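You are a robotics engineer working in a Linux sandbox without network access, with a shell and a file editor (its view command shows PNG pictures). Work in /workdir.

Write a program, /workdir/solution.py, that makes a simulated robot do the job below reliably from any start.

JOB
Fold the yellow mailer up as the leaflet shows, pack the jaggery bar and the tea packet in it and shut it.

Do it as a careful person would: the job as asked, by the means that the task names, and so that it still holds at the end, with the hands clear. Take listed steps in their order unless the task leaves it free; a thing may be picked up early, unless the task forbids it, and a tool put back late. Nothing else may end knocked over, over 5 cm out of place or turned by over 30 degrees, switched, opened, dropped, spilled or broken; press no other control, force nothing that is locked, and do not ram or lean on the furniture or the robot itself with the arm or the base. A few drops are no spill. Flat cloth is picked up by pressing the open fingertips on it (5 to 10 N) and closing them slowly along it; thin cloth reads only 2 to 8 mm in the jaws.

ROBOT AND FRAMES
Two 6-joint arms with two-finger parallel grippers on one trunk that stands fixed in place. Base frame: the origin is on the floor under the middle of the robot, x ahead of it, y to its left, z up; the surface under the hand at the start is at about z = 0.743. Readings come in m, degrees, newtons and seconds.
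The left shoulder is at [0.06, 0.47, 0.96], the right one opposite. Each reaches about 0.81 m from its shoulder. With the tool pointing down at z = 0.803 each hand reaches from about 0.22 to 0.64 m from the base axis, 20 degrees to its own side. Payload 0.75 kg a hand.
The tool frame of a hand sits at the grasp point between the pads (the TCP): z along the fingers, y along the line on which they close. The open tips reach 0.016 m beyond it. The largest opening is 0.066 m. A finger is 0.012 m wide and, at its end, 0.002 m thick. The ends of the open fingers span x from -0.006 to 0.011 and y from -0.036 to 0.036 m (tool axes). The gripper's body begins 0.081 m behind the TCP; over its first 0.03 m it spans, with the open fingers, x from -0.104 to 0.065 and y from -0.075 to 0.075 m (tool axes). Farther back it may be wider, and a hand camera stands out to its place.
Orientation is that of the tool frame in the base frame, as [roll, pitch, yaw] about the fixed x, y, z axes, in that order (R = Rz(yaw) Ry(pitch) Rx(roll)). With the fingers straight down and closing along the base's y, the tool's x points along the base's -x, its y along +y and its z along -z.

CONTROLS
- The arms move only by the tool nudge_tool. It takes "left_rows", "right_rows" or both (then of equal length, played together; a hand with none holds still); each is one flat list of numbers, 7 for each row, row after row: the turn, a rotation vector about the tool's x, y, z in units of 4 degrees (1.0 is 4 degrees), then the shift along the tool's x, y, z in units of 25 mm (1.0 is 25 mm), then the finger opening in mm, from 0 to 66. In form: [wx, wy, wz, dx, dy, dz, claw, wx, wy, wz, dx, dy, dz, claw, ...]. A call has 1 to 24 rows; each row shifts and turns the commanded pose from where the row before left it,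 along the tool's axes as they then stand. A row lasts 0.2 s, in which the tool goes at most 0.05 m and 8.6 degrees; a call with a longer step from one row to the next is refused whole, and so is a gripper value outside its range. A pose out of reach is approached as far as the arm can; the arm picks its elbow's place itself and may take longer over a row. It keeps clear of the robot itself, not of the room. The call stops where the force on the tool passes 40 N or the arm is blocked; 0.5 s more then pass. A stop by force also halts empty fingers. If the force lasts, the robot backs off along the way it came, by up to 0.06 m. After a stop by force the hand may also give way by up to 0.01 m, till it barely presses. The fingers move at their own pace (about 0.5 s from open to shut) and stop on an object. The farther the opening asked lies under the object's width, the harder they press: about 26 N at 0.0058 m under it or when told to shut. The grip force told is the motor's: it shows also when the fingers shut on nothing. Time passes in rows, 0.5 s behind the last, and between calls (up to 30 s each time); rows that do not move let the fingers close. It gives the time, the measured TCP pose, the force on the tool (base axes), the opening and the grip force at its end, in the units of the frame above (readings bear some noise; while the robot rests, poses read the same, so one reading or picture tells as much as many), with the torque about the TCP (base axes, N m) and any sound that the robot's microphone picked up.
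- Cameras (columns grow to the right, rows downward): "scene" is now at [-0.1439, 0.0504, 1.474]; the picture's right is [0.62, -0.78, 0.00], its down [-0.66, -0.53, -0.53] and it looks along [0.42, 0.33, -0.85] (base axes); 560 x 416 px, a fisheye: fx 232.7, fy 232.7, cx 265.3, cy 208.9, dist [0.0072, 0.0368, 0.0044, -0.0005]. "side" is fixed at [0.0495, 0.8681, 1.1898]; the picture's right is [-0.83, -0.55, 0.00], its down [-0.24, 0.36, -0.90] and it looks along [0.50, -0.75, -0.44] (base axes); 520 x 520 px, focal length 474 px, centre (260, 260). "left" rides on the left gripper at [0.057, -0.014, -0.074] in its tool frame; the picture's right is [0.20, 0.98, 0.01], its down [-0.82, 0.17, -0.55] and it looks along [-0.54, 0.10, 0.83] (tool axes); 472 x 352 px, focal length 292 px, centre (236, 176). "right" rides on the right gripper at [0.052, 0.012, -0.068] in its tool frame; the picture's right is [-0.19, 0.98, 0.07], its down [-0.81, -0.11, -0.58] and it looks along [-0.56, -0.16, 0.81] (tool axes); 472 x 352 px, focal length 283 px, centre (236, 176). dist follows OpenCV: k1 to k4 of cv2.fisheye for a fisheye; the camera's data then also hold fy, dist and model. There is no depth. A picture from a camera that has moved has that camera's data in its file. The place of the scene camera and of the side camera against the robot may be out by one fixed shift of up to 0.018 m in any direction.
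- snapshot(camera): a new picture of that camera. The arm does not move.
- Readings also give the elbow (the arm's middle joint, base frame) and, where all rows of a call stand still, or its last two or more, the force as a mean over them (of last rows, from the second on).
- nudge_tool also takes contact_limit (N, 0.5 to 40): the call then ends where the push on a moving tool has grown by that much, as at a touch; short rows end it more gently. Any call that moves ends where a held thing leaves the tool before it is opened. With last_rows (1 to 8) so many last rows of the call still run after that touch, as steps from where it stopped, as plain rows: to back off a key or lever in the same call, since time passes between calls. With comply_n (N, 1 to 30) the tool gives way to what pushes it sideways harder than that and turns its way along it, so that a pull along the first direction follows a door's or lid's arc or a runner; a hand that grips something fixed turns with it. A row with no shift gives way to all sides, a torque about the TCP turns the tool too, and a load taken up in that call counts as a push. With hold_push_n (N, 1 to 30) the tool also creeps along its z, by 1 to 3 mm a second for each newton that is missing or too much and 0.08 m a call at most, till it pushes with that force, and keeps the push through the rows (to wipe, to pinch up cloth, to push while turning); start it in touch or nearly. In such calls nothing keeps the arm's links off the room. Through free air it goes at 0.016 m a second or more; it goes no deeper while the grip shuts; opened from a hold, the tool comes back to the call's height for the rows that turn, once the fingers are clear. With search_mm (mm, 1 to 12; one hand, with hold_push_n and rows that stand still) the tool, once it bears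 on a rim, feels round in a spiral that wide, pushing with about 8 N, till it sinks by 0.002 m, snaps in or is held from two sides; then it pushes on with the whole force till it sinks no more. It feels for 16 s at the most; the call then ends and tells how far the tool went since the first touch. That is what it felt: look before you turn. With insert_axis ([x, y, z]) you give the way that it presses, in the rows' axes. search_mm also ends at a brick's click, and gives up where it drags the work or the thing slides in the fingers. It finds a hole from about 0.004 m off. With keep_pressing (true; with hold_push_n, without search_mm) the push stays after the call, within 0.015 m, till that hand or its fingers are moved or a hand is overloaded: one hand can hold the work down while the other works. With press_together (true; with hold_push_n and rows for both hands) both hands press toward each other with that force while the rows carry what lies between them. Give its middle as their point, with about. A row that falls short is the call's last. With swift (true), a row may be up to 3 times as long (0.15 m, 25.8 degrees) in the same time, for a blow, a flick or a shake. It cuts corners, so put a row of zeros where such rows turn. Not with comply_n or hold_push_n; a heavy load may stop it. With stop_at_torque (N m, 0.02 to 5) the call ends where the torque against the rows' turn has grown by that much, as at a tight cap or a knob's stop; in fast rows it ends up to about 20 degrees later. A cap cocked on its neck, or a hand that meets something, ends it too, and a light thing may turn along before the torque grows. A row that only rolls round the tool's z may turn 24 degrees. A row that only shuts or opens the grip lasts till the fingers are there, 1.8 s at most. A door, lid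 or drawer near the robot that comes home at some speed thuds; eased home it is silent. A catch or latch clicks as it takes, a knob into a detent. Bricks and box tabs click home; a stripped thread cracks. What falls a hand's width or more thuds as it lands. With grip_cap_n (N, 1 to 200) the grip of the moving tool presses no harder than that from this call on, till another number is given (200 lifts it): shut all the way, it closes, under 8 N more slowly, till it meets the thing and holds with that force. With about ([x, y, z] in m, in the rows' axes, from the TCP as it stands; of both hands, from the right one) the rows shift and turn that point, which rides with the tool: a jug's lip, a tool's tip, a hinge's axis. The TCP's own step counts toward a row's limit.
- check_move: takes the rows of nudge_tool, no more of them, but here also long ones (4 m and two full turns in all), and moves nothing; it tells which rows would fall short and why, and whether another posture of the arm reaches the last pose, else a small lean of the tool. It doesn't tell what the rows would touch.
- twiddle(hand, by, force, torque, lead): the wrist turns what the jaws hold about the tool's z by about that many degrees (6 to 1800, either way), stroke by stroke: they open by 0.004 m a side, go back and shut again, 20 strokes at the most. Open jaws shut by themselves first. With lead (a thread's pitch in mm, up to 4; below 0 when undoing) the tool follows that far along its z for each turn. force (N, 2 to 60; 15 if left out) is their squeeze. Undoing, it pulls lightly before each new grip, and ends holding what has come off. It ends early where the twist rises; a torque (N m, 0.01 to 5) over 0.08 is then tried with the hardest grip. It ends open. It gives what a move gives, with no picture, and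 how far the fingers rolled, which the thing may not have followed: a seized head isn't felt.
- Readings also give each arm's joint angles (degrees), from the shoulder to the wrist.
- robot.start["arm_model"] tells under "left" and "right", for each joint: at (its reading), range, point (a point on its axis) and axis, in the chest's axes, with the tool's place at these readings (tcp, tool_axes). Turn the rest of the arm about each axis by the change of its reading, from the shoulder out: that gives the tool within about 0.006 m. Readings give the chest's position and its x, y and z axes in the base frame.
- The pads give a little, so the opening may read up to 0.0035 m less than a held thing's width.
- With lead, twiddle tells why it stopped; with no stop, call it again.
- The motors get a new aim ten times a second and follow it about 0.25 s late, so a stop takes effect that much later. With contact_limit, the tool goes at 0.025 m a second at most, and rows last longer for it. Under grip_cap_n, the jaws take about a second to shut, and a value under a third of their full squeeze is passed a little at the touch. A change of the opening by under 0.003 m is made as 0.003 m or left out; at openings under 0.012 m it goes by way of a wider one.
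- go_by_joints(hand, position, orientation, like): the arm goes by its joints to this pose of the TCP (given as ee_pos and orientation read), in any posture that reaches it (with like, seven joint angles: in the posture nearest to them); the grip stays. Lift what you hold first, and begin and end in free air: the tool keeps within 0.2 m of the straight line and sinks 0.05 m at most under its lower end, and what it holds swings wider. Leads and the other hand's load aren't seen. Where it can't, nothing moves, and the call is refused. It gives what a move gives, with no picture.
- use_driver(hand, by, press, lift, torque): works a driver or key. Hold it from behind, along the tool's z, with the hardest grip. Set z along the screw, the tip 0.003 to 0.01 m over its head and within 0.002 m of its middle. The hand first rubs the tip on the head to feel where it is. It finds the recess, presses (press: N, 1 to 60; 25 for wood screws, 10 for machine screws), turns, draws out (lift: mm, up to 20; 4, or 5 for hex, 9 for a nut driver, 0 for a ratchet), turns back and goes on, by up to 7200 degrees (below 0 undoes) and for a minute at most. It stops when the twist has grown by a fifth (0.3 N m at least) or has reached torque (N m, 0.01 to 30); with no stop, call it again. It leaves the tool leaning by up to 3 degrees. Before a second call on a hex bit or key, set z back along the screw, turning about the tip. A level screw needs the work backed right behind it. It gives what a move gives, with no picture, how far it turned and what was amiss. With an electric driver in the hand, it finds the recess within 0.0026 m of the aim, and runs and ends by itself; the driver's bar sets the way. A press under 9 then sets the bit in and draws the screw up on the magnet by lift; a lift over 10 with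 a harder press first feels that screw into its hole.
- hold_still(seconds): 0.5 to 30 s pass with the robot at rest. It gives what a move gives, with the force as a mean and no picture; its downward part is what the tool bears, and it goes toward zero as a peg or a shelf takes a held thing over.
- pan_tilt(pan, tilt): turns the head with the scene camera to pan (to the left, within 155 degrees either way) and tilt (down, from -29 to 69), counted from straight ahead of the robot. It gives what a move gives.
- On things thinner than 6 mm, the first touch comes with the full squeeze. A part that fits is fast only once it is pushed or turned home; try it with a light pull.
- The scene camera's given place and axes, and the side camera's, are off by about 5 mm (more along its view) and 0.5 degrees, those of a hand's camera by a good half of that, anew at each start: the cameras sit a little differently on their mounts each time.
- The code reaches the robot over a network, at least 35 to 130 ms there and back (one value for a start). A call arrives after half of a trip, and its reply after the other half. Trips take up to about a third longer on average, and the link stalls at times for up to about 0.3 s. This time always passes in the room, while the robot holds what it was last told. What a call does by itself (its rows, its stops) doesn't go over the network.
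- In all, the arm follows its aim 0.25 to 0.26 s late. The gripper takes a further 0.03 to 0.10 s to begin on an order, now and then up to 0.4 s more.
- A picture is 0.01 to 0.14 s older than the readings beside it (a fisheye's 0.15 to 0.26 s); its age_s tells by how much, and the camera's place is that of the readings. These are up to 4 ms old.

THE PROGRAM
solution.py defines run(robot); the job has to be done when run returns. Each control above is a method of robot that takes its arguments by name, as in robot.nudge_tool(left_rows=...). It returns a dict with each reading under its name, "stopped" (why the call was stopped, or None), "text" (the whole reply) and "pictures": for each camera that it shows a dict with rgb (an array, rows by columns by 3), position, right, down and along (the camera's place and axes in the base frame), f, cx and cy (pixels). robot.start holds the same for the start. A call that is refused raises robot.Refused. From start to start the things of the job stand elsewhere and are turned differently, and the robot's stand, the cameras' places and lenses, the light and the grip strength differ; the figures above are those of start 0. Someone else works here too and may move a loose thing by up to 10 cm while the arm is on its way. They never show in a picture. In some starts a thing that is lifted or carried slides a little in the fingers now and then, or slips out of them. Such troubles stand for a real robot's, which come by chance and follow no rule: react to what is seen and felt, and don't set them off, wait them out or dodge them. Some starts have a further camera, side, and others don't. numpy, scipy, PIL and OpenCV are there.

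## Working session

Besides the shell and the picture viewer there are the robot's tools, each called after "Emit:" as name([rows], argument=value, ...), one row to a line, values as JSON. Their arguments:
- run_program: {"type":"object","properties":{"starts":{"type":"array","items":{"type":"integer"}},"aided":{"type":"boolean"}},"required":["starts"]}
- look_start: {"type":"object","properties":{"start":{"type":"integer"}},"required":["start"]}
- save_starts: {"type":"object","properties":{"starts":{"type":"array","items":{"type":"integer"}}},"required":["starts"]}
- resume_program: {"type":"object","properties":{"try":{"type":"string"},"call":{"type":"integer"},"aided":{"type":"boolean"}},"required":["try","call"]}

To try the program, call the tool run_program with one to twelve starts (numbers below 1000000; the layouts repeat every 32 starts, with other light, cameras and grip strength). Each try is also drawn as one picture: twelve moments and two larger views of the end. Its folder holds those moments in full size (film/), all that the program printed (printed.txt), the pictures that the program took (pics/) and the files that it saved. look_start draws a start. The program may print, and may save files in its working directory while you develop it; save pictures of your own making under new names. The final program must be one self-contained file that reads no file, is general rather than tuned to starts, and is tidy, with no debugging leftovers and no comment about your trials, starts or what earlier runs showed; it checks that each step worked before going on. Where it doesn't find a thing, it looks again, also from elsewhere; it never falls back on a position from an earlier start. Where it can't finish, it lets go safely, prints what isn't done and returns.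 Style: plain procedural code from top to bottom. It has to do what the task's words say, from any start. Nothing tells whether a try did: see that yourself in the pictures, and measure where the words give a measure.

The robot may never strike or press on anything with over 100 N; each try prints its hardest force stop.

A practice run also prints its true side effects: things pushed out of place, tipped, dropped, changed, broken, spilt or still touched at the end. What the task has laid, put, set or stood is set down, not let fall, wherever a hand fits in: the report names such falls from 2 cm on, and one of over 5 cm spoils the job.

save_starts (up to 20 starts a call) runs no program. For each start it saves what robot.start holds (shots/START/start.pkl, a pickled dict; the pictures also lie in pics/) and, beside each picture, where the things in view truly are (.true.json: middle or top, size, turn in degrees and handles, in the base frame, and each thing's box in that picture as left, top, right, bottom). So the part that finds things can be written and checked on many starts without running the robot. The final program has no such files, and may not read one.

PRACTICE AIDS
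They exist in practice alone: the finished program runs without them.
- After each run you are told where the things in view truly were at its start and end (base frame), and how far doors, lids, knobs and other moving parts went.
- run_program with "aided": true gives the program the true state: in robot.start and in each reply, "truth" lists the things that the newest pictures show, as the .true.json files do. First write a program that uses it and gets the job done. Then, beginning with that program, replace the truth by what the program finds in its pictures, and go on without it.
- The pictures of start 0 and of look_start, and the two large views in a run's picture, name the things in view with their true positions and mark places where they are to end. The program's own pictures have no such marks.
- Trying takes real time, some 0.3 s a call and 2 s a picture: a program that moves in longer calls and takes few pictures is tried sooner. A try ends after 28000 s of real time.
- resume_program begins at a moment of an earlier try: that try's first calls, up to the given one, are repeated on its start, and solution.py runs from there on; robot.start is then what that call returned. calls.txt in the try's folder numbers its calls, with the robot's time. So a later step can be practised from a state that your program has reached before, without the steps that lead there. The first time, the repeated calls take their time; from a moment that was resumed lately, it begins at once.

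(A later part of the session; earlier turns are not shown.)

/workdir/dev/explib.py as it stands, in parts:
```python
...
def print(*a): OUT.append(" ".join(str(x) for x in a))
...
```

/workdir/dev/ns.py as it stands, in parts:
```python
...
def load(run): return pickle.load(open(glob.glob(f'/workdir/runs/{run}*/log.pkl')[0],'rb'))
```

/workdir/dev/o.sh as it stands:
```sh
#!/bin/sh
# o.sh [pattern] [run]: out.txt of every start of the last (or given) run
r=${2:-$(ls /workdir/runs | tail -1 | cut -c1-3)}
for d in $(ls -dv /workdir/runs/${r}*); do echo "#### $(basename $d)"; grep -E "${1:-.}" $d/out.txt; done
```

Emit:
run_program(starts=[0,3,8,9,10,28,31,2], aided=true)

```text
start 0: the program ran to its end; ended at 536 s after 273 calls; force stops 3, the hardest at 49 N; side effects: tea mailer right side is still touched; picture: runs/061_start0/film.png
truly, at the start (base frame, m): yellow mailer middle [0.395, 0.279, 0.744], turned -81.0 degrees; jaggery bar middle [0.553, -0.054, 0.756], turned -116.0 degrees; yellow mailer inside top [0.399, 0.28, 0.746], turned -81.0 degrees; tea packet middle [0.472, -0.056, 0.757], turned -105.0 degrees; yellow mailer left outer wall middle [0.376, 0.404, 0.744], turned to -0.0 degrees (shut 90.0, open 0.0); yellow mailer left back ear middle [0.467, 0.407, 0.744], turned to 0.0 degrees (shut 90.0, open 0.0); yellow mailer back wall middle [0.486, 0.293, 0.744], turned to -0.0 degrees (shut 90.0, open 0.0); yellow mailer left wall top middle [0.371, 0.439, 0.744], turned to 0.0 degrees (shut 90.0, open 0.0); yellow mailer left front ear middle [0.289, 0.381, 0.744], turned to -0.0 degrees (shut 90.0, open 0.0); yellow mailer left inner wall middle [0.366, 0.474, 0.744], turned to 0.0 degrees (shut 90.0, open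 0.0); yellow mailer front wall middle [0.305, 0.266, 0.744], turned to 0.0 degrees (shut 90.0, open 0.0); yellow mailer right inner wall middle [0.425, 0.084, 0.744], turned to 0.0 degrees (shut 90.0, open 0.0); yellow mailer right front ear middle [0.323, 0.151, 0.744], turned to -0.0 degrees (shut 90.0, open 0.0); yellow mailer left lid wing middle [0.559, 0.411, 0.744], turned to 0.0 degrees (shut 90.0, open 0.0); yellow mailer lid middle [0.575, 0.306, 0.744], turned to -0.0 degrees (shut 90.0, open 0.0); yellow mailer right wall top middle [0.419, 0.119, 0.744], turned to 0.0 degrees (shut 90.0, open 0.0)
truly, at the end (base frame, m): yellow mailer middle [0.47, 0.251, 0.744], turned -98.0 degrees; jaggery bar middle [0.554, -0.058, 0.756], turned -114.0 degrees; yellow mailer inside top [0.474, 0.25, 0.746], turned -98.0 degrees; tea packet middle [0.473, -0.062, 0.757], turned -104.0 degrees; yellow mailer right outer wall middle [0.452, 0.126, 0.744], turned to -0.0 degrees (shut 90.0, open 0.0); yellow mailer right wall top middle [0.447, 0.091, 0.745], turned to 0.4 degrees (shut 90.0, open 0.0); yellow mailer right front ear middle [0.365, 0.149, 0.752], turned to 1.2 degrees (shut 90.0, open 0.0); yellow mailer right inner wall middle [0.442, 0.056, 0.745], turned to 0.4 degrees (shut 90.0, open 0.0); yellow mailer right back ear middle [0.522, 0.128, 0.776], turned to -23.3 degrees (shut 90.0, open 0.0); yellow mailer front wall middle [0.381, 0.264, 0.752], turned to 13.2 degrees (shut 90.0, open 0.0); yellow mailer right lid wing middle [0.512, 0.137, 0.867], turned to 0.0 degrees (shut 90.0, open 0.0); yellow mailer back wall middle [0.529, 0.242, 0.777], turned to 90.1 degrees (shut 90.0, open 0.0); yellow mailer lid middle [0.528, 0.242, 0.867], turned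 to 0.5 degrees (shut 90.0, open 0.0); yellow mailer left front ear middle [0.399, 0.379, 0.752], turned to 0.6 degrees (shut 90.0, open 0.0); parcel tray middle [0.512, -0.057, 0.749], turned -92.0 degrees; yellow mailer tuck flap middle [0.527, 0.242, 0.953], turned to 0.0 degrees (shut 90.0, open 0.0)
truly, parts that move: yellow mailer left outer wall turns from 90 (shut) to 0 (open) degrees: -0 at the start, -0 to 0.1 on the way, 0 at the end; yellow mailer left back ear turns from 90 (shut) to 0 (open) degrees: 0 at the start, -39.3 to 0 on the way, -14.3 at the end; yellow mailer back wall turns from 90 (shut) to 0 (open) degrees: -0 at the start, -0 to 152.1 on the way, 90.1 at the end; yellow mailer left wall top turns from 90 (shut) to 0 (open) degrees: 0 at the start, -0.1 to 0.5 on the way, 0.4 at the end; yellow mailer left front ear turns from 90 (shut) to 0 (open) degrees: -0 at the start, -0 to 0.6 on the way, 0.6 at the end; yellow mailer left inner wall turns from 90 (shut) to 0 (open) degrees: 0 at the start, 0 to 0.1 on the way, 0.1 at the end; yellow mailer front wall turns from 90 (shut) to 0 (open) degrees: 0 at the start, 0 to 34.6 on the way, 13.2 at the end; yellow mailer right inner wall turns from 90 (shut) to 0 (open) degrees: 0 at the start, 0 to 0.5 on the way, 0.4 at the end
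Trouble in raising the front wall: stopped in row 7 (left hand): the force on the tool passed its limit at 48 N (the readings are from after the stop); the commanded pose is now the measured one
The left hand could not draw back: a pose was out of reach
Trouble in raising the front wall: stopped in row 6 (left hand): the force on the tool passed its limit at 45 N (the readings are from after the stop); the commanded pose is now the measured one
The left hand could not draw back: a pose was out of reach

start 3: the program ran to its end; ended at 846 s after 439 calls; force stops 0; side effects: none; picture: runs/061_start3/film.png
truly, at the start (base frame, m): yellow mailer middle [0.333, 0.062, 0.74], turned -95.0 degrees; jaggery bar middle [0.399, -0.278, 0.753], turned -72.0 degrees; yellow mailer inside top [0.337, 0.062, 0.742], turned -95.0 degrees; tea packet middle [0.31, -0.257, 0.753], turned -109.0 degrees; parcel tray middle [0.355, -0.272, 0.745], turned 71.0 degrees; yellow mailer right inner wall middle [0.316, -0.134, 0.74], turned to 0.0 degrees (shut 90.0, open 0.0); yellow mailer right wall top middle [0.319, -0.099, 0.74], turned to 0.0 degrees (shut 90.0, open 0.0); yellow mailer right outer wall middle [0.322, -0.063, 0.74], turned to -0.0 degrees (shut 90.0, open 0.0); yellow mailer right back ear middle [0.413, -0.061, 0.74], turned to 0.0 degrees (shut 90.0, open 0.0); yellow mailer front wall middle [0.242, 0.07, 0.74], turned to 0.0 degrees (shut 90.0, open 0.0); yellow mailer left front ear middle [0.253, 0.186, 0.74], turned to -0.0 degrees (shut 90.0, open 0.0); yellow mailer right front ear middle [0.233, -0.046, 0.74], turned to -0.0 degrees (shut 90.0, open 0.0); yellow mailer right lid wing middle [0.505, -0.059, 0.74], turned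 to 0.0 degrees (shut 90.0, open 0.0); yellow mailer left outer wall middle [0.344, 0.188, 0.74], turned to -0.0 degrees (shut 90.0, open 0.0); yellow mailer back wall middle [0.424, 0.055, 0.74], turned to -0.0 degrees (shut 90.0, open 0.0); yellow mailer left wall top middle [0.347, 0.224, 0.74], turned to 0.0 degrees (shut 90.0, open 0.0)
truly, at the end (base frame, m): yellow mailer middle [0.359, 0.048, 0.74], turned -1.0 degrees; jaggery bar middle [0.36, 0.066, 0.752], turned 0.0 degrees; yellow mailer inside top [0.359, 0.052, 0.742], turned -1.0 degrees; tea packet middle [0.361, 0.068, 0.772], turned 1.0 degrees; napkin middle [0.531, -0.459, 0.762], its own corners [[0.532, -0.44, 0.739], [0.519, -0.559, 0.747], [0.555, -0.575, 0.739], [0.609, -0.343, 0.739]], 30% lying open; parcel tray middle [0.355, -0.272, 0.745], turned 71.0 degrees; yellow mailer back wall middle [0.359, 0.107, 0.773], turned to 91.1 degrees (shut 90.0, open 0.0); yellow mailer left back ear middle [0.269, 0.081, 0.771], turned to 89.5 degrees (shut 90.0, open 0.0); yellow mailer right back ear middle [0.449, 0.08, 0.771], turned to 89.5 degrees (shut 90.0, open 0.0); yellow mailer lid middle [0.359, 0.049, 0.803], turned to 91.2 degrees (shut 90.0, open 0.0); yellow mailer left wall top middle [0.268, 0.049, 0.806], turned to 80.1 degrees (shut 90.0, open 0.0)
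truly, parts that move: yellow mailer right inner wall turns from 90 (shut) to 0 (open) degrees: 0 at the start, 0 to 109.9 on the way, 99.7 at the end; yellow mailer right wall top turns from 90 (shut) to 0 (open) degrees: 0 at the start, -0.4 to 98.1 on the way, 79.6 at the end; yellow mailer right outer wall turns from 90 (shut) to 0 (open) degrees: -0 at the start, -0 to 90.4 on the way, 89.7 at the end; yellow mailer right back ear turns from 90 (shut) to 0 (open) degrees: 0 at the start, -45.4 to 172 on the way, 89.5 at the end; yellow mailer front wall turns from 90 (shut) to 0 (open) degrees: 0 at the start, 0 to 102.9 on the way, 89.3 at the end; yellow mailer left front ear turns from 90 (shut) to 0 (open) degrees: -0 at the start, -0 to 172 on the way, 89.5 at the end; yellow mailer right front ear turns from 90 (shut) to 0 (open) degrees: -0 at the start, -0 to 172 on the way, 89.5 at the end; yellow mailer right lid wing turns from 90 (shut) to 0 (open) degrees: 0 at the start, 0 to 172 on the way, 99.3 at the end
The mailer is folded, packed and shut.

start 8: the program ran to its end; ended at 535 s after 273 calls; force stops 3, the hardest at 47 N; side effects: tea mailer right side is still touched; picture: runs/061_start8/film.png
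truly, at the start (base frame, m): yellow mailer middle [0.33, 0.269, 0.748], turned -104.0 degrees; jaggery bar middle [0.389, -0.107, 0.761], turned -75.0 degrees; yellow mailer inside top [0.334, 0.268, 0.75], turned -104.0 degrees; tea packet middle [0.455, -0.055, 0.761], turned 128.0 degrees; parcel tray middle [0.422, -0.081, 0.753], turned 128.0 degrees; yellow mailer right inner wall middle [0.28, 0.078, 0.748], turned to 0.0 degrees (shut 90.0, open 0.0); yellow mailer right wall top middle [0.289, 0.113, 0.748], turned to 0.0 degrees (shut 90.0, open 0.0); yellow mailer right back ear middle [0.388, 0.134, 0.748], turned to 0.0 degrees (shut 90.0, open 0.0); yellow mailer right outer wall middle [0.298, 0.147, 0.748], turned to -0.0 degrees (shut 90.0, open 0.0); yellow mailer right lid wing middle [0.479, 0.121, 0.748], turned to 0.0 degrees (shut 90.0, open 0.0); yellow mailer left back ear middle [0.446, 0.359, 0.748], turned to 0.0 degrees (shut 90.0, open 0.0); yellow mailer back wall middle [0.419, 0.246, 0.748], turned to -0.0 degrees (shut 90.0, open 0.0); yellow mailer left outer wall middle [0.361, 0.391, 0.748], turned to -0.0 degrees (shut 90.0, open 0.0); yellow mailer left lid wing middle [0.533, 0.326, 0.748], turned to 0.0 degrees (shut 90.0, open 0.0); yellow mailer left wall top middle [0.37, 0.426, 0.748], turned to 0.0 degrees (shut 90.0, open 0.0); yellow mailer lid middle [0.506, 0.224, 0.748], turned to -0.0 degrees (shut 90.0, open 0.0)
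truly, at the end (base frame, m): yellow mailer middle [0.476, 0.257, 0.748], turned -106.0 degrees; jaggery bar middle [0.39, -0.109, 0.761], turned -78.0 degrees; yellow mailer inside top [0.48, 0.256, 0.75], turned -106.0 degrees; tea packet middle [0.458, -0.06, 0.761], turned 126.0 degrees; yellow mailer right outer wall middle [0.443, 0.136, 0.748], turned to -0.0 degrees (shut 90.0, open 0.0); yellow mailer right wall top middle [0.433, 0.101, 0.748], turned to 0.6 degrees (shut 90.0, open 0.0); yellow mailer right front ear middle [0.359, 0.169, 0.755], turned to 1.1 degrees (shut 90.0, open 0.0); yellow mailer right inner wall middle [0.423, 0.067, 0.749], turned to 0.5 degrees (shut 90.0, open 0.0); yellow mailer right back ear middle [0.514, 0.128, 0.779], turned to -21.3 degrees (shut 90.0, open 0.0); yellow mailer front wall middle [0.389, 0.282, 0.755], turned to 11.5 degrees (shut 90.0, open 0.0); yellow mailer right lid wing middle [0.512, 0.137, 0.871], turned to 0.0 degrees (shut 90.0, open 0.0); yellow mailer back wall middle [0.535, 0.241, 0.781], turned to 86.3 degrees (shut 90.0, open 0.0); yellow mailer lid middle [0.54, 0.24, 0.871], turned to 0.4 degrees (shut 90.0, open 0.0); yellow mailer left front ear middle [0.421, 0.393, 0.755], turned to 0.2 degrees (shut 90.0, open 0.0); parcel tray middle [0.424, -0.085, 0.753], turned 126.0 degrees; yellow mailer left outer wall middle [0.51, 0.379, 0.748], turned to 0.0 degrees (shut 90.0, open 0.0)
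truly, parts that move: yellow mailer right inner wall turns from 90 (shut) to 0 (open) degrees: 0 at the start, 0 to 0.6 on the way, 0.5 at the end; yellow mailer right wall top turns from 90 (shut) to 0 (open) degrees: 0 at the start, -0.5 to 0.8 on the way, 0.6 at the end; yellow mailer right back ear turns from 90 (shut) to 0 (open) degrees: 0 at the start, -41.3 to 0 on the way, -21.3 at the end; yellow mailer right outer wall turns from 90 (shut) to 0 (open) degrees: -0 at the start, -0 to 2.6 on the way, -0 at the end; yellow mailer right lid wing turns from 90 (shut) to 0 (open) degrees: 0 at the start, 0 to 0 on the way, 0 at the end; yellow mailer left back ear turns from 90 (shut) to 0 (open) degrees: 0 at the start, -37.5 to 0.1 on the way, -13.3 at the end; yellow mailer back wall turns from 90 (shut) to 0 (open) degrees: -0 at the start, -0 to 151.2 on the way, 86.3 at the end; yellow mailer left outer wall turns from 90 (shut) to 0 (open) degrees: -0 at the start, -0 to 0.1 on the way, 0 at the end
Trouble in raising the front wall: stopped in row 6 (left hand): the force on the tool passed its limit at 46 N (the readings are from after the stop); the commanded pose is now the measured one
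The left hand could not draw back: a pose was out of reach
Trouble in raising the front wall: stopped in row 1 (left hand): the force on the tool passed its limit at 42 N (the readings are from after the stop); the commanded pose is now the measured one

start 9: the program ran to its end; ended at 976 s after 508 calls; force stops 0; side effects: none; picture: runs/061_start9/film.png
truly, at the start (base frame, m): yellow mailer middle [0.402, 0.292, 0.739], turned -96.0 degrees; jaggery bar middle [0.497, -0.05, 0.752], turned 94.0 degrees; yellow mailer inside top [0.406, 0.292, 0.741], turned -96.0 degrees; tea packet middle [0.42, -0.095, 0.752], turned -93.0 degrees; yellow mailer left outer wall middle [0.416, 0.418, 0.739], turned to -0.0 degrees (shut 90.0, open 0.0); yellow mailer left back ear middle [0.504, 0.398, 0.739], turned to 0.0 degrees (shut 90.0, open 0.0); yellow mailer left wall top middle [0.42, 0.453, 0.739], turned to 0.0 degrees (shut 90.0, open 0.0); yellow mailer back wall middle [0.493, 0.283, 0.739], turned to -0.0 degrees (shut 90.0, open 0.0); yellow mailer left inner wall middle [0.423, 0.488, 0.739], turned to 0.0 degrees (shut 90.0, open 0.0); yellow mailer left front ear middle [0.325, 0.418, 0.739], turned to -0.0 degrees (shut 90.0, open 0.0); yellow mailer front wall middle [0.312, 0.302, 0.739], turned to 0.0 degrees (shut 90.0, open 0.0); yellow mailer left lid wing middle [0.595, 0.379, 0.739], turned to 0.0 degrees (shut 90.0, open 0.0); yellow mailer lid middle [0.583, 0.273, 0.739], turned to -0.0 degrees (shut 90.0, open 0.0); yellow mailer right outer wall middle [0.389, 0.167, 0.739], turned to -0.0 degrees (shut 90.0, open 0.0); yellow mailer right back ear middle [0.48, 0.167, 0.739], turned to 0.0 degrees (shut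 90.0, open 0.0); yellow mailer right front ear middle [0.3, 0.187, 0.739], turned to -0.0 degrees (shut 90.0, open 0.0)
truly, at the end (base frame, m): yellow mailer middle [0.344, 0.065, 0.739], turned 1.0 degrees; jaggery bar middle [0.344, 0.08, 0.751], turned 1.0 degrees; yellow mailer inside top [0.344, 0.069, 0.741], turned 1.0 degrees; tea packet middle [0.344, 0.082, 0.771], turned 1.0 degrees; yellow mailer back wall middle [0.342, 0.124, 0.772], turned to 91.2 degrees (shut 90.0, open 0.0); yellow mailer left back ear middle [0.253, 0.095, 0.77], turned to 89.5 degrees (shut 90.0, open 0.0); yellow mailer right back ear middle [0.433, 0.1, 0.77], turned to 89.5 degrees (shut 90.0, open 0.0); yellow mailer lid middle [0.344, 0.066, 0.802], turned to 91.1 degrees (shut 90.0, open 0.0); napkin middle [0.671, -0.281, 0.761], its own corners [[0.67, -0.263, 0.738], [0.669, -0.382, 0.746], [0.707, -0.394, 0.738], [0.736, -0.158, 0.738]], 30% lying open; yellow mailer left wall top middle [0.254, 0.063, 0.805], turned to 80.1 degrees (shut 90.0, open 0.0); yellow mailer right wall top middle [0.434, 0.068, 0.805], turned to 80.2 degrees (shut 90.0, open 0.0); yellow mailer left lid wing middle [0.267, 0.064, 0.778], turned to 103.2 degrees (shut 90.0, open 0.0); yellow mailer right lid wing middle [0.422, 0.068, 0.778], turned to 98.5 degrees (shut 90.0, open 0.0); yellow mailer left inner wall middle [0.257, 0.063, 0.773], turned to 99.2 degrees (shut 90.0, open 0.0); yellow mailer right inner wall middle [0.43, 0.067, 0.773], turned to 99.1 degrees (shut 90.0, open 0.0); yellow mailer left outer wall middle [0.25, 0.063, 0.772], turned to 89.7 degrees (shut 90.0, open 0.0)
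truly, parts that move: yellow mailer left outer wall turns from 90 (shut) to 0 (open) degrees: -0 at the start, -0.1 to 90.4 on the way, 89.7 at the end; yellow mailer left back ear turns from 90 (shut) to 0 (open) degrees: 0 at the start, -38.4 to 172 on the way, 89.5 at the end; yellow mailer left wall top turns from 90 (shut) to 0 (open) degrees: 0 at the start, 0 to 95.2 on the way, 80.1 at the end; yellow mailer back wall turns from 90 (shut) to 0 (open) degrees: -0 at the start, -0 to 151.5 on the way, 91.2 at the end; yellow mailer left inner wall turns from 90 (shut) to 0 (open) degrees: 0 at the start, -0.1 to 109.3 on the way, 99.2 at the end; yellow mailer left front ear turns from 90 (shut) to 0 (open) degrees: -0 at the start, -0 to 172 on the way, 89.5 at the end; yellow mailer front wall turns from 90 (shut) to 0 (open) degrees: 0 at the start, 0 to 103.2 on the way, 88.1 at the end; yellow mailer left lid wing turns from 90 (shut) to 0 (open) degrees: 0 at the start, -7 to 172 on the way, 103.2 at the end
Trouble in shutting the lid: the lid does not stay shut
Trouble in shutting the lid: the mailer does not stay put

start 10: the program ran to its end; ended at 530 s after 329 calls; force stops 0; side effects: parcel tray was pushed out of place; picture: runs/061_start10/film.png
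truly, at the start (base frame, m): yellow mailer middle [0.502, 0.2, 0.732], turned -148.0 degrees; jaggery bar middle [0.264, -0.12, 0.744], turned -56.0 degrees; yellow mailer inside top [0.504, 0.197, 0.733], turned -148.0 degrees; tea packet middle [0.339, -0.07, 0.744], turned 138.0 degrees; parcel tray middle [0.302, -0.095, 0.736], turned -56.0 degrees; yellow mailer right inner wall middle [0.335, 0.096, 0.732], turned to 0.0 degrees (shut 90.0, open 0.0); yellow mailer right back ear middle [0.451, 0.062, 0.732], turned to 0.0 degrees (shut 90.0, open 0.0); yellow mailer right lid wing middle [0.508, -0.01, 0.732], turned to 0.0 degrees (shut 90.0, open 0.0); yellow mailer right wall top middle [0.365, 0.115, 0.732], turned to 0.0 degrees (shut 90.0, open 0.0); yellow mailer right front ear middle [0.356, 0.215, 0.732], turned to -0.0 degrees (shut 90.0, open 0.0); yellow mailer right outer wall middle [0.395, 0.134, 0.732], turned to -0.0 degrees (shut 90.0, open 0.0); yellow mailer front wall middle [0.454, 0.278, 0.732], turned to 0.0 degrees (shut 90.0, open 0.0); yellow mailer lid middle [0.598, 0.046, 0.732], turned to -0.0 degrees (shut 90.0, open 0.0); yellow mailer back wall middle [0.55, 0.122, 0.732], turned to -0.0 degrees (shut 90.0, open 0.0); yellow mailer tuck flap middle [0.643, -0.027, 0.732], turned to -0.0 degrees (shut 90.0, open 0.0); yellow mailer left front ear middle [0.553, 0.338, 0.732], turned to -0.0 degrees (shut 90.0, open 0.0)
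truly, at the end (base frame, m): yellow mailer middle [0.512, 0.176, 0.732], turned -88.0 degrees; jaggery bar middle [0.22, -0.143, 0.744], turned -55.0 degrees; yellow mailer inside top [0.516, 0.176, 0.733], turned -88.0 degrees; tea packet middle [0.294, -0.092, 0.744], turned 139.0 degrees; napkin middle [0.349, -0.404, 0.753], its own corners [[0.362, -0.39, 0.731], [0.277, -0.474, 0.738], [0.295, -0.51, 0.731], [0.483, -0.364, 0.731]], 30% lying open; yellow mailer left front ear middle [0.429, 0.288, 0.756], turned to 0.1 degrees (shut 90.0, open 0.0); yellow mailer left inner wall middle [0.504, 0.373, 0.732], turned to -0.0 degrees (shut 90.0, open 0.0); yellow mailer left wall top middle [0.506, 0.337, 0.732], turned to -0.0 degrees (shut 90.0, open 0.0); yellow mailer left outer wall middle [0.507, 0.302, 0.732], turned to 0.0 degrees (shut 90.0, open 0.0); yellow mailer left lid wing middle [0.57, 0.284, 0.855], turned to 7.5 degrees (shut 90.0, open 0.0); yellow mailer left back ear middle [0.576, 0.293, 0.762], turned to -16.4 degrees (shut 90.0, open 0.0); yellow mailer front wall middle [0.433, 0.172, 0.756], turned to 50.2 degrees (shut 90.0, open 0.0); yellow mailer tuck flap middle [0.581, 0.178, 0.94], turned to 0.0 degrees (shut 90.0, open 0.0); yellow mailer lid middle [0.577, 0.178, 0.854], turned to 0.4 degrees (shut 90.0, open 0.0); parcel tray middle [0.256, -0.119, 0.736], turned -55.0 degrees; yellow mailer back wall middle [0.573, 0.178, 0.764], turned to 87.1 degrees (shut 90.0, open 0.0)
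truly, parts that move: yellow mailer right inner wall turns from 90 (shut) to 0 (open) degrees: 0 at the start, 0 to 0.5 on the way, 0.4 at the end; yellow mailer right back ear turns from 90 (shut) to 0 (open) degrees: 0 at the start, -51.2 to 0 on the way, -27.5 at the end; yellow mailer right lid wing turns from 90 (shut) to 0 (open) degrees: 0 at the start, 0 to 0 on the way, 0 at the end; yellow mailer right wall top turns from 90 (shut) to 0 (open) degrees: 0 at the start, -0.5 to 0.6 on the way, 0.1 at the end; yellow mailer right front ear turns from 90 (shut) to 0 (open) degrees: -0 at the start, -0 to 1.9 on the way, 1.2 at the end; yellow mailer right outer wall turns from 90 (shut) to 0 (open) degrees: -0 at the start, -0.3 to 2.3 on the way, 0.3 at the end; yellow mailer front wall turns from 90 (shut) to 0 (open) degrees: 0 at the start, 0 to 101.6 on the way, 50.2 at the end; yellow mailer lid turns from 90 (shut) to 0 (open) degrees: -0 at the start, -0 to 8 on the way, 0.4 at the end
Trouble in raising the back wall: the mailer does not go where it is led
Trouble in raising the front wall: a pose was out of reach
Trouble in closing the left side: a pose is out of the left arm's reach
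Trouble in closing the left side: a pose is out of the left arm's reach

start 28: the program ran to its end; ended at 853 s after 491 calls; force stops 0; side effects: none; picture: runs/061_start28/film.png
truly, at the start (base frame, m): yellow mailer middle [0.326, 0.162, 0.749], turned -36.0 degrees; jaggery bar middle [0.563, -0.158, 0.76], turned -140.0 degrees; yellow mailer inside top [0.328, 0.165, 0.75], turned -36.0 degrees; tea packet middle [0.504, -0.089, 0.762], turned 8.0 degrees; yellow mailer back wall middle [0.38, 0.236, 0.749], turned to -0.0 degrees (shut 90.0, open 0.0); yellow mailer lid middle [0.433, 0.308, 0.749], turned to -0.0 degrees (shut 90.0, open 0.0); yellow mailer left back ear middle [0.285, 0.304, 0.749], turned to 0.0 degrees (shut 90.0, open 0.0); yellow mailer right back ear middle [0.473, 0.166, 0.749], turned to 0.0 degrees (shut 90.0, open 0.0); yellow mailer left lid wing middle [0.348, 0.372, 0.749], turned to 0.0 degrees (shut 90.0, open 0.0); yellow mailer right lid wing middle [0.519, 0.246, 0.749], turned to 0.0 degrees (shut 90.0, open 0.0); yellow mailer left outer wall middle [0.224, 0.237, 0.749], turned to -0.0 degrees (shut 90.0, open 0.0); yellow mailer right outer wall middle [0.427, 0.088, 0.749], turned to -0.0 degrees (shut 90.0, open 0.0); yellow mailer tuck flap middle [0.484, 0.378, 0.749], turned to -0.0 degrees (shut 90.0, open 0.0); yellow mailer left wall top middle [0.195, 0.258, 0.749], turned to 0.0 degrees (shut 90.0, open 0.0); yellow mailer right wall top middle [0.456, 0.066, 0.749], turned to 0.0 degrees (shut 90.0, open 0.0); yellow mailer front wall middle [0.272, 0.089, 0.749], turned to 0.0 degrees (shut 90.0, open 0.0)
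truly, at the end (base frame, m): yellow mailer middle [0.381, 0.034, 0.749], turned -42.0 degrees; jaggery bar middle [0.387, 0.05, 0.76], turned -43.0 degrees; yellow mailer inside top [0.383, 0.037, 0.75], turned -42.0 degrees; tea packet middle [0.504, -0.09, 0.762], turned 8.0 degrees; parcel tray middle [0.534, -0.124, 0.753], turned 41.0 degrees; yellow mailer right front ear middle [0.426, -0.05, 0.78], turned to 89.5 degrees (shut 90.0, open 0.0); yellow mailer right wall top middle [0.448, -0.026, 0.814], turned to 80.4 degrees (shut 90.0, open 0.0); yellow mailer right outer wall middle [0.451, -0.028, 0.781], turned to 89.6 degrees (shut 90.0, open 0.0); yellow mailer right inner wall middle [0.445, -0.023, 0.783], turned to 98.9 degrees (shut 90.0, open 0.0); yellow mailer left lid wing middle [0.363, 0.129, 0.876], turned to 103.4 degrees (shut 90.0, open 0.0); yellow mailer right lid wing middle [0.478, 0.026, 0.876], turned to 98.6 degrees (shut 90.0, open 0.0); yellow mailer right back ear middle [0.47, -0.001, 0.78], turned to 89.5 degrees (shut 90.0, open 0.0); yellow mailer front wall middle [0.342, -0.01, 0.781], turned to 90.2 degrees (shut 90.0, open 0.0); yellow mailer left back ear middle [0.335, 0.119, 0.78], turned to 89.5 degrees (shut 90.0, open 0.0); yellow mailer tuck flap middle [0.435, 0.096, 0.943], turned to 60.8 degrees (shut 90.0, open 0.0); yellow mailer lid middle [0.434, 0.094, 0.867], turned to -20.2 degrees (shut 90.0, open 0.0)
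truly, parts that move: yellow mailer back wall turns from 90 (shut) to 0 (open) degrees: -0 at the start, -0 to 152.2 on the way, 89.2 at the end; yellow mailer lid turns from 90 (shut) to 0 (open) degrees: -0 at the start, -44.4 to 8 on the way, -20.2 at the end; yellow mailer left back ear turns from 90 (shut) to 0 (open) degrees: 0 at the start, -40.4 to 172 on the way, 89.5 at the end; yellow mailer right back ear turns from 90 (shut) to 0 (open) degrees: 0 at the start, -45.1 to 172 on the way, 89.5 at the end; yellow mailer left lid wing turns from 90 (shut) to 0 (open) degrees: 0 at the start, -5.8 to 172 on the way, 103.4 at the end; yellow mailer right lid wing turns from 90 (shut) to 0 (open) degrees: 0 at the start, 0 to 172 on the way, 98.6 at the end; yellow mailer left outer wall turns from 90 (shut) to 0 (open) degrees: -0 at the start, -0.1 to 90.4 on the way, 89.6 at the end; yellow mailer right outer wall turns from 90 (shut) to 0 (open) degrees: -0 at the start, -0 to 90.4 on the way, 89.6 at the end
Trouble in packing the jaggery bar and the tea packet: the tea packet is not seen
Trouble in packing the jaggery bar and the tea packet: the tea packet is not seen

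start 31: the program ran to its end; ended at 898 s after 438 calls; force stops 0; side effects: none; picture: runs/061_start31/film.png
truly, at the start (base frame, m): yellow mailer middle [0.294, 0.151, 0.747], turned -104.0 degrees; jaggery bar middle [0.332, -0.16, 0.76], turned 62.0 degrees; yellow mailer inside top [0.298, 0.15, 0.749], turned -104.0 degrees; tea packet middle [0.373, -0.234, 0.76], turned -151.0 degrees; yellow mailer back wall middle [0.383, 0.128, 0.747], turned to -0.0 degrees (shut 90.0, open 0.0); yellow mailer right inner wall middle [0.245, -0.04, 0.747], turned to 0.0 degrees (shut 90.0, open 0.0); yellow mailer front wall middle [0.206, 0.174, 0.747], turned to 0.0 degrees (shut 90.0, open 0.0); yellow mailer right wall top middle [0.254, -0.006, 0.747], turned to 0.0 degrees (shut 90.0, open 0.0); yellow mailer left outer wall middle [0.326, 0.273, 0.747], turned to -0.0 degrees (shut 90.0, open 0.0); yellow mailer left back ear middle [0.411, 0.241, 0.747], turned to 0.0 degrees (shut 90.0, open 0.0); yellow mailer right outer wall middle [0.263, 0.029, 0.747], turned to -0.0 degrees (shut 90.0, open 0.0); yellow mailer right back ear middle [0.353, 0.016, 0.747], turned to 0.0 degrees (shut 90.0, open 0.0); parcel tray middle [0.353, -0.197, 0.752], turned -151.0 degrees; yellow mailer lid middle [0.47, 0.105, 0.747], turned to -0.0 degrees (shut 90.0, open 0.0); yellow mailer left wall top middle [0.335, 0.308, 0.747], turned to 0.0 degrees (shut 90.0, open 0.0); yellow mailer left front ear middle [0.236, 0.286, 0.747], turned to -0.0 degrees (shut 90.0, open 0.0)
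truly, at the end (base frame, m): yellow mailer middle [0.329, 0.058, 0.747], turned -22.0 degrees; jaggery bar middle [0.334, 0.075, 0.759], turned 159.0 degrees; yellow mailer inside top [0.331, 0.062, 0.749], turned -22.0 degrees; tea packet middle [0.335, 0.075, 0.778], turned -21.0 degrees; napkin middle [0.489, -0.405, 0.769], its own corners [[0.491, -0.386, 0.746], [0.474, -0.504, 0.754], [0.51, -0.522, 0.746], [0.57, -0.292, 0.746]], 30% lying open; parcel tray middle [0.353, -0.197, 0.752], turned -151.0 degrees; yellow mailer left back ear middle [0.257, 0.121, 0.778], turned to 89.5 degrees (shut 90.0, open 0.0); yellow mailer back wall middle [0.351, 0.113, 0.78], turned to 91.2 degrees (shut 90.0, open 0.0); yellow mailer left wall top middle [0.245, 0.092, 0.813], turned to 80.0 degrees (shut 90.0, open 0.0); yellow mailer left outer wall middle [0.242, 0.093, 0.78], turned to 89.7 degrees (shut 90.0, open 0.0); yellow mailer left lid wing middle [0.258, 0.087, 0.786], turned to 103.2 degrees (shut 90.0, open 0.0); yellow mailer left inner wall middle [0.249, 0.09, 0.781], turned to 99.3 degrees (shut 90.0, open 0.0); yellow mailer lid middle [0.329, 0.059, 0.81], turned to 91.1 degrees (shut 90.0, open 0.0)
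truly, parts that move: yellow mailer back wall turns from 90 (shut) to 0 (open) degrees: -0 at the start, -0 to 152.1 on the way, 91.2 at the end; yellow mailer right inner wall turns from 90 (shut) to 0 (open) degrees: 0 at the start, 0 to 109.1 on the way, 99.3 at the end; yellow mailer front wall turns from 90 (shut) to 0 (open) degrees: 0 at the start, 0 to 102.6 on the way, 89.2 at the end; yellow mailer right wall top turns from 90 (shut) to 0 (open) degrees: 0 at the start, -0.4 to 98.1 on the way, 80 at the end; yellow mailer left outer wall turns from 90 (shut) to 0 (open) degrees: -0 at the start, -0.2 to 90.4 on the way, 89.7 at the end; yellow mailer left back ear turns from 90 (shut) to 0 (open) degrees: 0 at the start, -40.2 to 172 on the way, 89.5 at the end; yellow mailer right outer wall turns from 90 (shut) to 0 (open) degrees: -0 at the start, -0 to 90.4 on the way, 89.7 at the end; yellow mailer right back ear turns from 90 (shut) to 0 (open) degrees: 0 at the start, -44.8 to 172 on the way, 89.5 at the end
The mailer is folded, packed and shut.

start 2: the program ran to its end; ended at 905 s after 454 calls; force stops 1, the hardest at 40 N; side effects: none; picture: runs/061_start2/film.png
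truly, at the start (base frame, m): yellow mailer middle [0.277, 0.146, 0.734], turned -73.0 degrees; jaggery bar middle [0.36, -0.178, 0.746], turned -166.0 degrees; yellow mailer inside top [0.281, 0.147, 0.736], turned -73.0 degrees; tea packet middle [0.364, -0.289, 0.746], turned -1.0 degrees; parcel tray middle [0.366, -0.238, 0.739], turned -175.0 degrees; yellow mailer right inner wall middle [0.335, -0.042, 0.734], turned to 0.0 degrees (shut 90.0, open 0.0); yellow mailer back wall middle [0.365, 0.173, 0.734], turned to -0.0 degrees (shut 90.0, open 0.0); yellow mailer right back ear middle [0.398, 0.061, 0.734], turned to 0.0 degrees (shut 90.0, open 0.0); yellow mailer right outer wall middle [0.314, 0.026, 0.734], turned to -0.0 degrees (shut 90.0, open 0.0); yellow mailer right wall top middle [0.325, -0.009, 0.734], turned to 0.0 degrees (shut 90.0, open 0.0); yellow mailer front wall middle [0.19, 0.119, 0.734], turned to 0.0 degrees (shut 90.0, open 0.0); napkin middle [0.51, -0.44, 0.756], its own corners [[0.511, -0.422, 0.733], [0.497, -0.54, 0.741], [0.533, -0.557, 0.733], [0.588, -0.325, 0.733]], 30% lying open; yellow mailer lid middle [0.451, 0.199, 0.734], turned to -0.0 degrees (shut 90.0, open 0.0); yellow mailer right front ear middle [0.225, 0.009, 0.734], turned to -0.0 degrees (shut 90.0, open 0.0); yellow mailer right lid wing middle [0.483, 0.098, 0.734], turned to 0.0 degrees (shut 90.0, open 0.0); yellow mailer left back ear middle [0.33, 0.284, 0.734], turned to 0.0 degrees (shut 90.0, open 0.0)
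truly, at the end (base frame, m): yellow mailer middle [0.329, 0.052, 0.734], turned -16.0 degrees; jaggery bar middle [0.33, 0.068, 0.745], turned -15.0 degrees; yellow mailer inside top [0.33, 0.056, 0.736], turned -16.0 degrees; tea packet middle [0.335, 0.068, 0.764], turned -14.0 degrees; napkin middle [0.51, -0.44, 0.756], its own corners [[0.511, -0.422, 0.733], [0.497, -0.54, 0.741], [0.533, -0.557, 0.733], [0.588, -0.325, 0.733]], 30% lying open; parcel tray middle [0.366, -0.238, 0.739], turned -175.0 degrees; yellow mailer back wall middle [0.345, 0.108, 0.767], turned to 91.2 degrees (shut 90.0, open 0.0); yellow mailer left back ear middle [0.251, 0.107, 0.765], turned to 89.5 degrees (shut 90.0, open 0.0); yellow mailer left wall top middle [0.242, 0.076, 0.8], turned to 79.9 degrees (shut 90.0, open 0.0); yellow mailer left lid wing middle [0.252, 0.074, 0.773], turned to 95.1 degrees (shut 90.0, open 0.0); yellow mailer left inner wall middle [0.246, 0.075, 0.768], turned to 99.4 degrees (shut 90.0, open 0.0); yellow mailer left outer wall middle [0.239, 0.077, 0.767], turned to 89.7 degrees (shut 90.0, open 0.0); yellow mailer lid middle [0.329, 0.052, 0.797], turned to 91.1 degrees (shut 90.0, open 0.0)
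truly, parts that move: yellow mailer right inner wall turns from 90 (shut) to 0 (open) degrees: 0 at the start, 0 to 109.1 on the way, 99.3 at the end; yellow mailer back wall turns from 90 (shut) to 0 (open) degrees: -0 at the start, -0 to 152.3 on the way, 91.2 at the end; yellow mailer right back ear turns from 90 (shut) to 0 (open) degrees: 0 at the start, -45.5 to 172 on the way, 89.5 at the end; yellow mailer right outer wall turns from 90 (shut) to 0 (open) degrees: -0 at the start, -0 to 90.4 on the way, 89.7 at the end; yellow mailer right wall top turns from 90 (shut) to 0 (open) degrees: 0 at the start, -0.6 to 98.1 on the way, 80 at the end; yellow mailer front wall turns from 90 (shut) to 0 (open) degrees: 0 at the start, 0 to 103 on the way, 89.2 at the end; yellow mailer lid turns from 90 (shut) to 0 (open) degrees: -0 at the start, -44.7 to 91.2 on the way, 91.1 at the end; yellow mailer right front ear turns from 90 (shut) to 0 (open) degrees: -0 at the start, -0 to 172 on the way, 89.5 at the end
Trouble in raising the back wall: stopped in row 1 (left hand): the force on the tool passed its limit at 40 N (the readings are from after the stop); the commanded pose is now the measured one
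The mailer is folded, packed and shut.
```

```bash
cd /workdir; cat runs/061_start0/out.txt | cut -c1-200; dev/o.sh '!!|EXC|^end|tight|no clear|wrong' | cut -c1-220
```

```text
== 0 step 0 t 0
5 look 1.0 M[-5 -11 0]
40 look 1.0 M[-5 -11 0]
73 look 1.0 M[-5 -11 0]
cal [0.9 1.] [2. 2.4 0.3] [1.1 3.6 0.9 0.1] [-3. -0.7 1.8 1.7]
== 75 step 1 t 139
place [340. 185.] 0 room 7
tight 3
83 drag [0 0] -0 l[11 150 4]f[1 2 16] r[13 -194 6]f[1 1 12]
85 drag [15 -18] 0 l[-2 164 4]f[4 -2 2] r[11 -192 6]f[0 -8 15] M[-1 2 0]
87 drag [10 -2] -1 l[-13 166 3]f[3 -2 1] r[6 -190 6]f[2 -11 16] M[0 2 0]
tight 6
95 drag [0 0] -0 l[11 148 3]f[-2 0 22] r[10 -194 7]f[2 0 10]
97 drag [0 -4] 0 l[11 149 3]f[-2 -7 23] r[10 -194 6]f[1 -3 12]
99 drag [1 6] 1 l[10 149 3]f[-7 4 22] r[4 -200 6]f[8 11 6]
101 drag [1 7] -0 l[11 148 3]f[-4 9 16] r[1 -204 6]f[4 8 7]
103 drag [1 2] -0 l[11 145 3]f[-2 8 14] r[0 -207 5]f[4 8 7]
105 drag [1 5] 0 l[10 142 3]f[-5 9 17] r[1 -210 5]f[3 8 4]
107 drag [1 4] -1 l[9 137 3]f[-4 11 19] r[1 -215 3]f[3 6 5]
121 pried w63.2 [-0.2 -2.9 1.5] l[178 103 16]f[-8 5 19] M[-1 -2 -1] Lw=28
127 look 0.8 Lw=8
137 under l[192 97 24]f[6 2 -3] r[-11 -60 9]f[-1 0 21] Lw=14
138 forked l[64 84 134]f[6 2 -4] M[2 -3 -2] B=78 lid=8 Lw=11
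141 look 0.8 back:33 B=31 lid=1
159 pressed 27 l[16 66 34]f[15 -4 30] M[-3 0 0] B=152 Lbe=-39 Rbe=-45
162 look 0.8 back:90 Lbe=-20 Rbe=-23
== 163 step 2 t 291
167 look 0.9 front:-6 B=91
place [465. 245.] -7 room 2
173 held w2.0 l[58 72 48]f[-6 1 2] M[117 72 -6] Lbe=-5
176 look 0.9 Lbe=-14
189 pried w61.2 [-4.6 -0.4 0.] l[-80 3 14]f[-15 6 28] F=24
194 look 0.9 F=6
!! 206 stopped in row 7 (left hand): the force on the tool passed its limit at 48 N (the readings are from after the raise_front_wall:1525 work:1062 move_together:312
== 211 step 2 t 392
214 look 0.9 front:3
place [465. 245.] -7 room 2
223 pried w60.3 [-3.9 -0.6 0.3] l[-80 3 14]f[-13 5 27] F=30
228 look 0.9 F=10
!! 239 stopped in row 6 (left hand): the force on the tool passed its limit at 45 N (the readings are from after the raise_front_wall:1525 work:1062 move_together:312
== 244 step 2 t 466
247 look 0.9 front:7
place [465. 245.] -7 room 2
257 pried w62.1 [1.6 0.2 0.7] l[-79 3 14]f[-12 4 27] M[4 0 0] F=35
262 look 0.9 F=13
!! 273 stopped in row 6 (left hand): the force on the tool passed its limit at 49 N (the readings are from after the raise_front_wall:1525 work:1062 move_together:312
end 2 t 535
#### 061_start0
tight 3
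tight 6
!! 206 stopped in row 7 (left hand): the force on the tool passed its limit at 48 N (the readings are from after the raise_front_wall:1525 work:1062 move_together:312
!! 239 stopped in row 6 (left hand): the force on the tool passed its limit at 45 N (the readings are from after the raise_front_wall:1525 work:1062 move_together:312
!! 273 stopped in row 6 (left hand): the force on the tool passed its limit at 49 N (the readings are from after the raise_front_wall:1525 work:1062 move_together:312
end 2 t 535
#### 061_start2
!! 81 stopped in row 1 (left hand): the force on the tool passed its limit at 40 N (the readings are from after the raise_back_wall:1471 bring_to:1236 slide_to:1133 drag:1116 move_together:312
end 8 t 904
#### 061_start3
end 8 t 845
#### 061_start8
!! 209 stopped in row 6 (left hand): the force on the tool passed its limit at 46 N (the readings are from after the raise_front_wall:1525 work:1062 move_together:312
tight -3
!! 242 stopped in row 1 (left hand): the force on the tool passed its limit at 42 N (the readings are from after the raise_front_wall:1519 pry:1169 grip:1067 move_together:312 F=8
!! 273 stopped in row 5 (left hand): the force on the tool passed its limit at 47 N (the readings are from after the raise_front_wall:1525 work:1062 move_together:312
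end 2 t 534
#### 061_start9
tight 7
no clear path left [0, 13, 0]
!! 485 the lid does not stay shut shut_lid:1803
!! 493 the mailer does not stay put shut_lid:1794 approach:1049
!! 508 the lid does not stay shut shut_lid:1803
end 7 t 976
#### 061_start10
!! 150 the mailer does not go where it is led raise_back_wall:1471 bring_to:1238
!! 268 a pose was out of reach raise_front_wall:1517 bring_to:1233 carry:1220 hold_wall:1199 approach:1044 travel:523 go_to_posture:511
tight -57
!! 325 a pose is out of the left arm's reach close_left_side:1620 carry:1220 hold_wall:1199 approach:1044 travel:522
tight -57
!! 327 a pose is out of the left arm's reach close_left_side:1620 carry:1220 hold_wall:1199 approach:1044 travel:522
tight -57
!! 329 a pose is out of the left arm's reach close_left_side:1620 carry:1220 hold_wall:1199 approach:1044 travel:522
end 3 t 529
#### 061_start28
tight 7
!! 429 the tea packet is not seen pack_goods:1760 pack:1715 seek_packet:1711
!! 460 the tea packet is not seen pack_goods:1760 pack:1715 seek_packet:1711
!! 491 the tea packet is not seen pack_goods:1760 pack:1715 seek_packet:1711
end 6 t 852
#### 061_start31
tight 4
end 8 t 897
```

```bash
cd /workdir && sed -n 1520,1527p solution.py; cat dev/vis.py; cd dev; cat > /tmp/a.py <<'E'
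from vis import *
L=load('061_start0')
for n in range(192,212):
    e=L[n]
    if 'left_ee_pos' in e:
        print(n,e['tag'],np.round(e['left_joint angles']),np.round(np.array(e['left_ee_pos'])*1000),np.round(e['left_ft_force']),e['stopped'])
E
python3 /tmp/a.py 2>&1 || PYTHONPATH=. python3 /tmp/a.py
```

```text
        state["folds"]["front"] = 6
    approach("left", chisel)
    pin("right", on_side)
    work("left", chisel[1:2], free=True)
    settle("left")
    work("left", chisel[2:4], 15)
    st('under', 'left', 'right') #D
    work("left", chisel[4:15], 40)
from lay import *
import types,time
def overlay(view,sc=1):
    T=place_of(view);im=Image.fromarray((np.clip(view['rgb']/255,0,1)**.7*255).astype('u1'));im=im.resize((im.width*sc,im.height*sc),Image.BICUBIC);d=ImageDraw.Draw(im)
    for F,p in zip(facing_frames(panel_frames(state['box'],state['folds']),T),PANELS.values()):
        uv=(project(view['lens'],T,apply(F,p[3]))+.5)*sc;d.polygon([tuple(x) for x in uv.clip(-3000,3000)],outline=(255,0,0))
    if 'edge' in view:
        for p in (view['edge']['found']+.5)*sc: d.ellipse((p[0]-1,p[1]-1,p[0]+1,p[1]+1),fill=(0,0,255))
    return im
def sheet(ims,cols,out='/tmp/m.png'):
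    w=max(i.width for i in ims);h=max(i.height for i in ims);M=Image.new('RGB',(w*cols,h*-(-len(ims)//cols)))
    for k,i in enumerate(ims): M.paste(i,(k%cols*w,k//cols*h))
    M.save(out)
SHORT={'front wall':'front','back wall':'back','lid':'lid','tuck flap':'tuck',**{s+' '+a:s+' '+b for s in HANDS for a,b in {'outer wall':'outer','wall top':'top','inner wall':'inner','front ear':'front ear','back ear':'back ear','lid wing':'wing'}.items()}}
def tframe(tr):
    loc={'':(0,0),' back wall':(59,0),' front wall':(-59,0),' left outer wall':(0,93.3),' right outer wall':(0,-93.3)}
    ks=[k for k in loc if 'yellow mailer'+k in tr]
    A=np.array([complex(*loc[k]) for k in ks]);B=np.array([complex(*tr['yellow mailer'+k]['pivot' if k else 'centre'][:2]) for k in ks])*1000
    a=np.angle(((B-B.mean())*np.conj(A-A.mean())).sum()+3000*np.exp(1j*np.radians(tr['yellow mailer']['yaw']+90)));c=B.mean()-A.mean()*np.exp(1j*a)
    return flat_frame(c.real,c.imag,np.degrees(a))
def tfolds(tr): return {v:tr['yellow mailer '+k]['now'] for k,v in SHORT.items() if 'yellow mailer '+k in tr}
def err(M): D=inverse(M)@state['box'];return np.r_[(state['box']-M)[:2,3],heading_of(D)]
def at_call(L,n):
    e=L[n];state.update(e['state'],reading=next(x for x in L[n::-1] if x and 'left_ee_pos' in x));arms.update(e['arms'])
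    if e['tag']=='snapshot':
        (c,p),=e['pictures'].items();return add_colours(make_view(c,p))
def grey(m): return Image.fromarray((np.clip(m,0,1)*255).astype('u1'))
def crop(v,im,sc=2,r=95):
    c=project(v['lens'],place_of(v),apply(state['box'],(25,0,40)))*sc;return im.crop((int(c[0]-r*sc),int(c[1]-r*sc*.85),int(c[0]+r*sc),int(c[1]+r*sc*.85)))
def pair(v,sc=2): return [crop(v,overlay(v,sc),sc),crop(v,grey(v['yellow']*.7+.3*(robot_depth(v)<FAR)).resize((450*sc,300*sc)),sc)]
def mapim(v,sc=2):
    im=overlay(v,sc);D=ImageDraw.Draw(im);P=state['things'].data[:-1]
    for p,z in zip((project(v['lens'],place_of(v),P*[1,1,0])+.5)*sc,P[:,2]): D.point(tuple(p),fill=(255,0,0) if z>61 else (0,255,255) if z>25 else (255,0,255))
    g=pixel_grid((300,450));m=np.array([on_table(p[None]) for p in on_plane(v['lens'],place_of(v),g[::2,::2]).reshape(-1,3)]);[D.point(tuple(p*sc),fill='white') for p in g[::2,::2].reshape(-1,2)[np.abs(m)<3]]
    return im
Traceback (most recent call last):
  File "/tmp/a.py", line 1, in <module>
    from vis import *
ModuleNotFoundError: No module named 'vis'Traceback (most recent call last):
  File "/tmp/a.py", line 1, in <module>
    from vis import *
  File "/workdir/dev/vis.py", line 1, in <module>
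    from lay import *
  File "/workdir/dev/lay.py", line 1, in <module>
    from ns import *
  File "/workdir/dev/ns.py", line 2, in <module>
    exec(''.join(open(f).read() for f in sorted(glob.glob('/workdir/src/*.py'))))
    ~~~~^^^^^^^^^^^^^^^^^^^^^^^^^^^^^^^^^^^^^^^^^^^^^^^^^^^^^^^^^^^^^^^^^^^^^^^^^
  File "<string>", line 3, in <module>
ModuleNotFoundError: No module named 'cv2'
```

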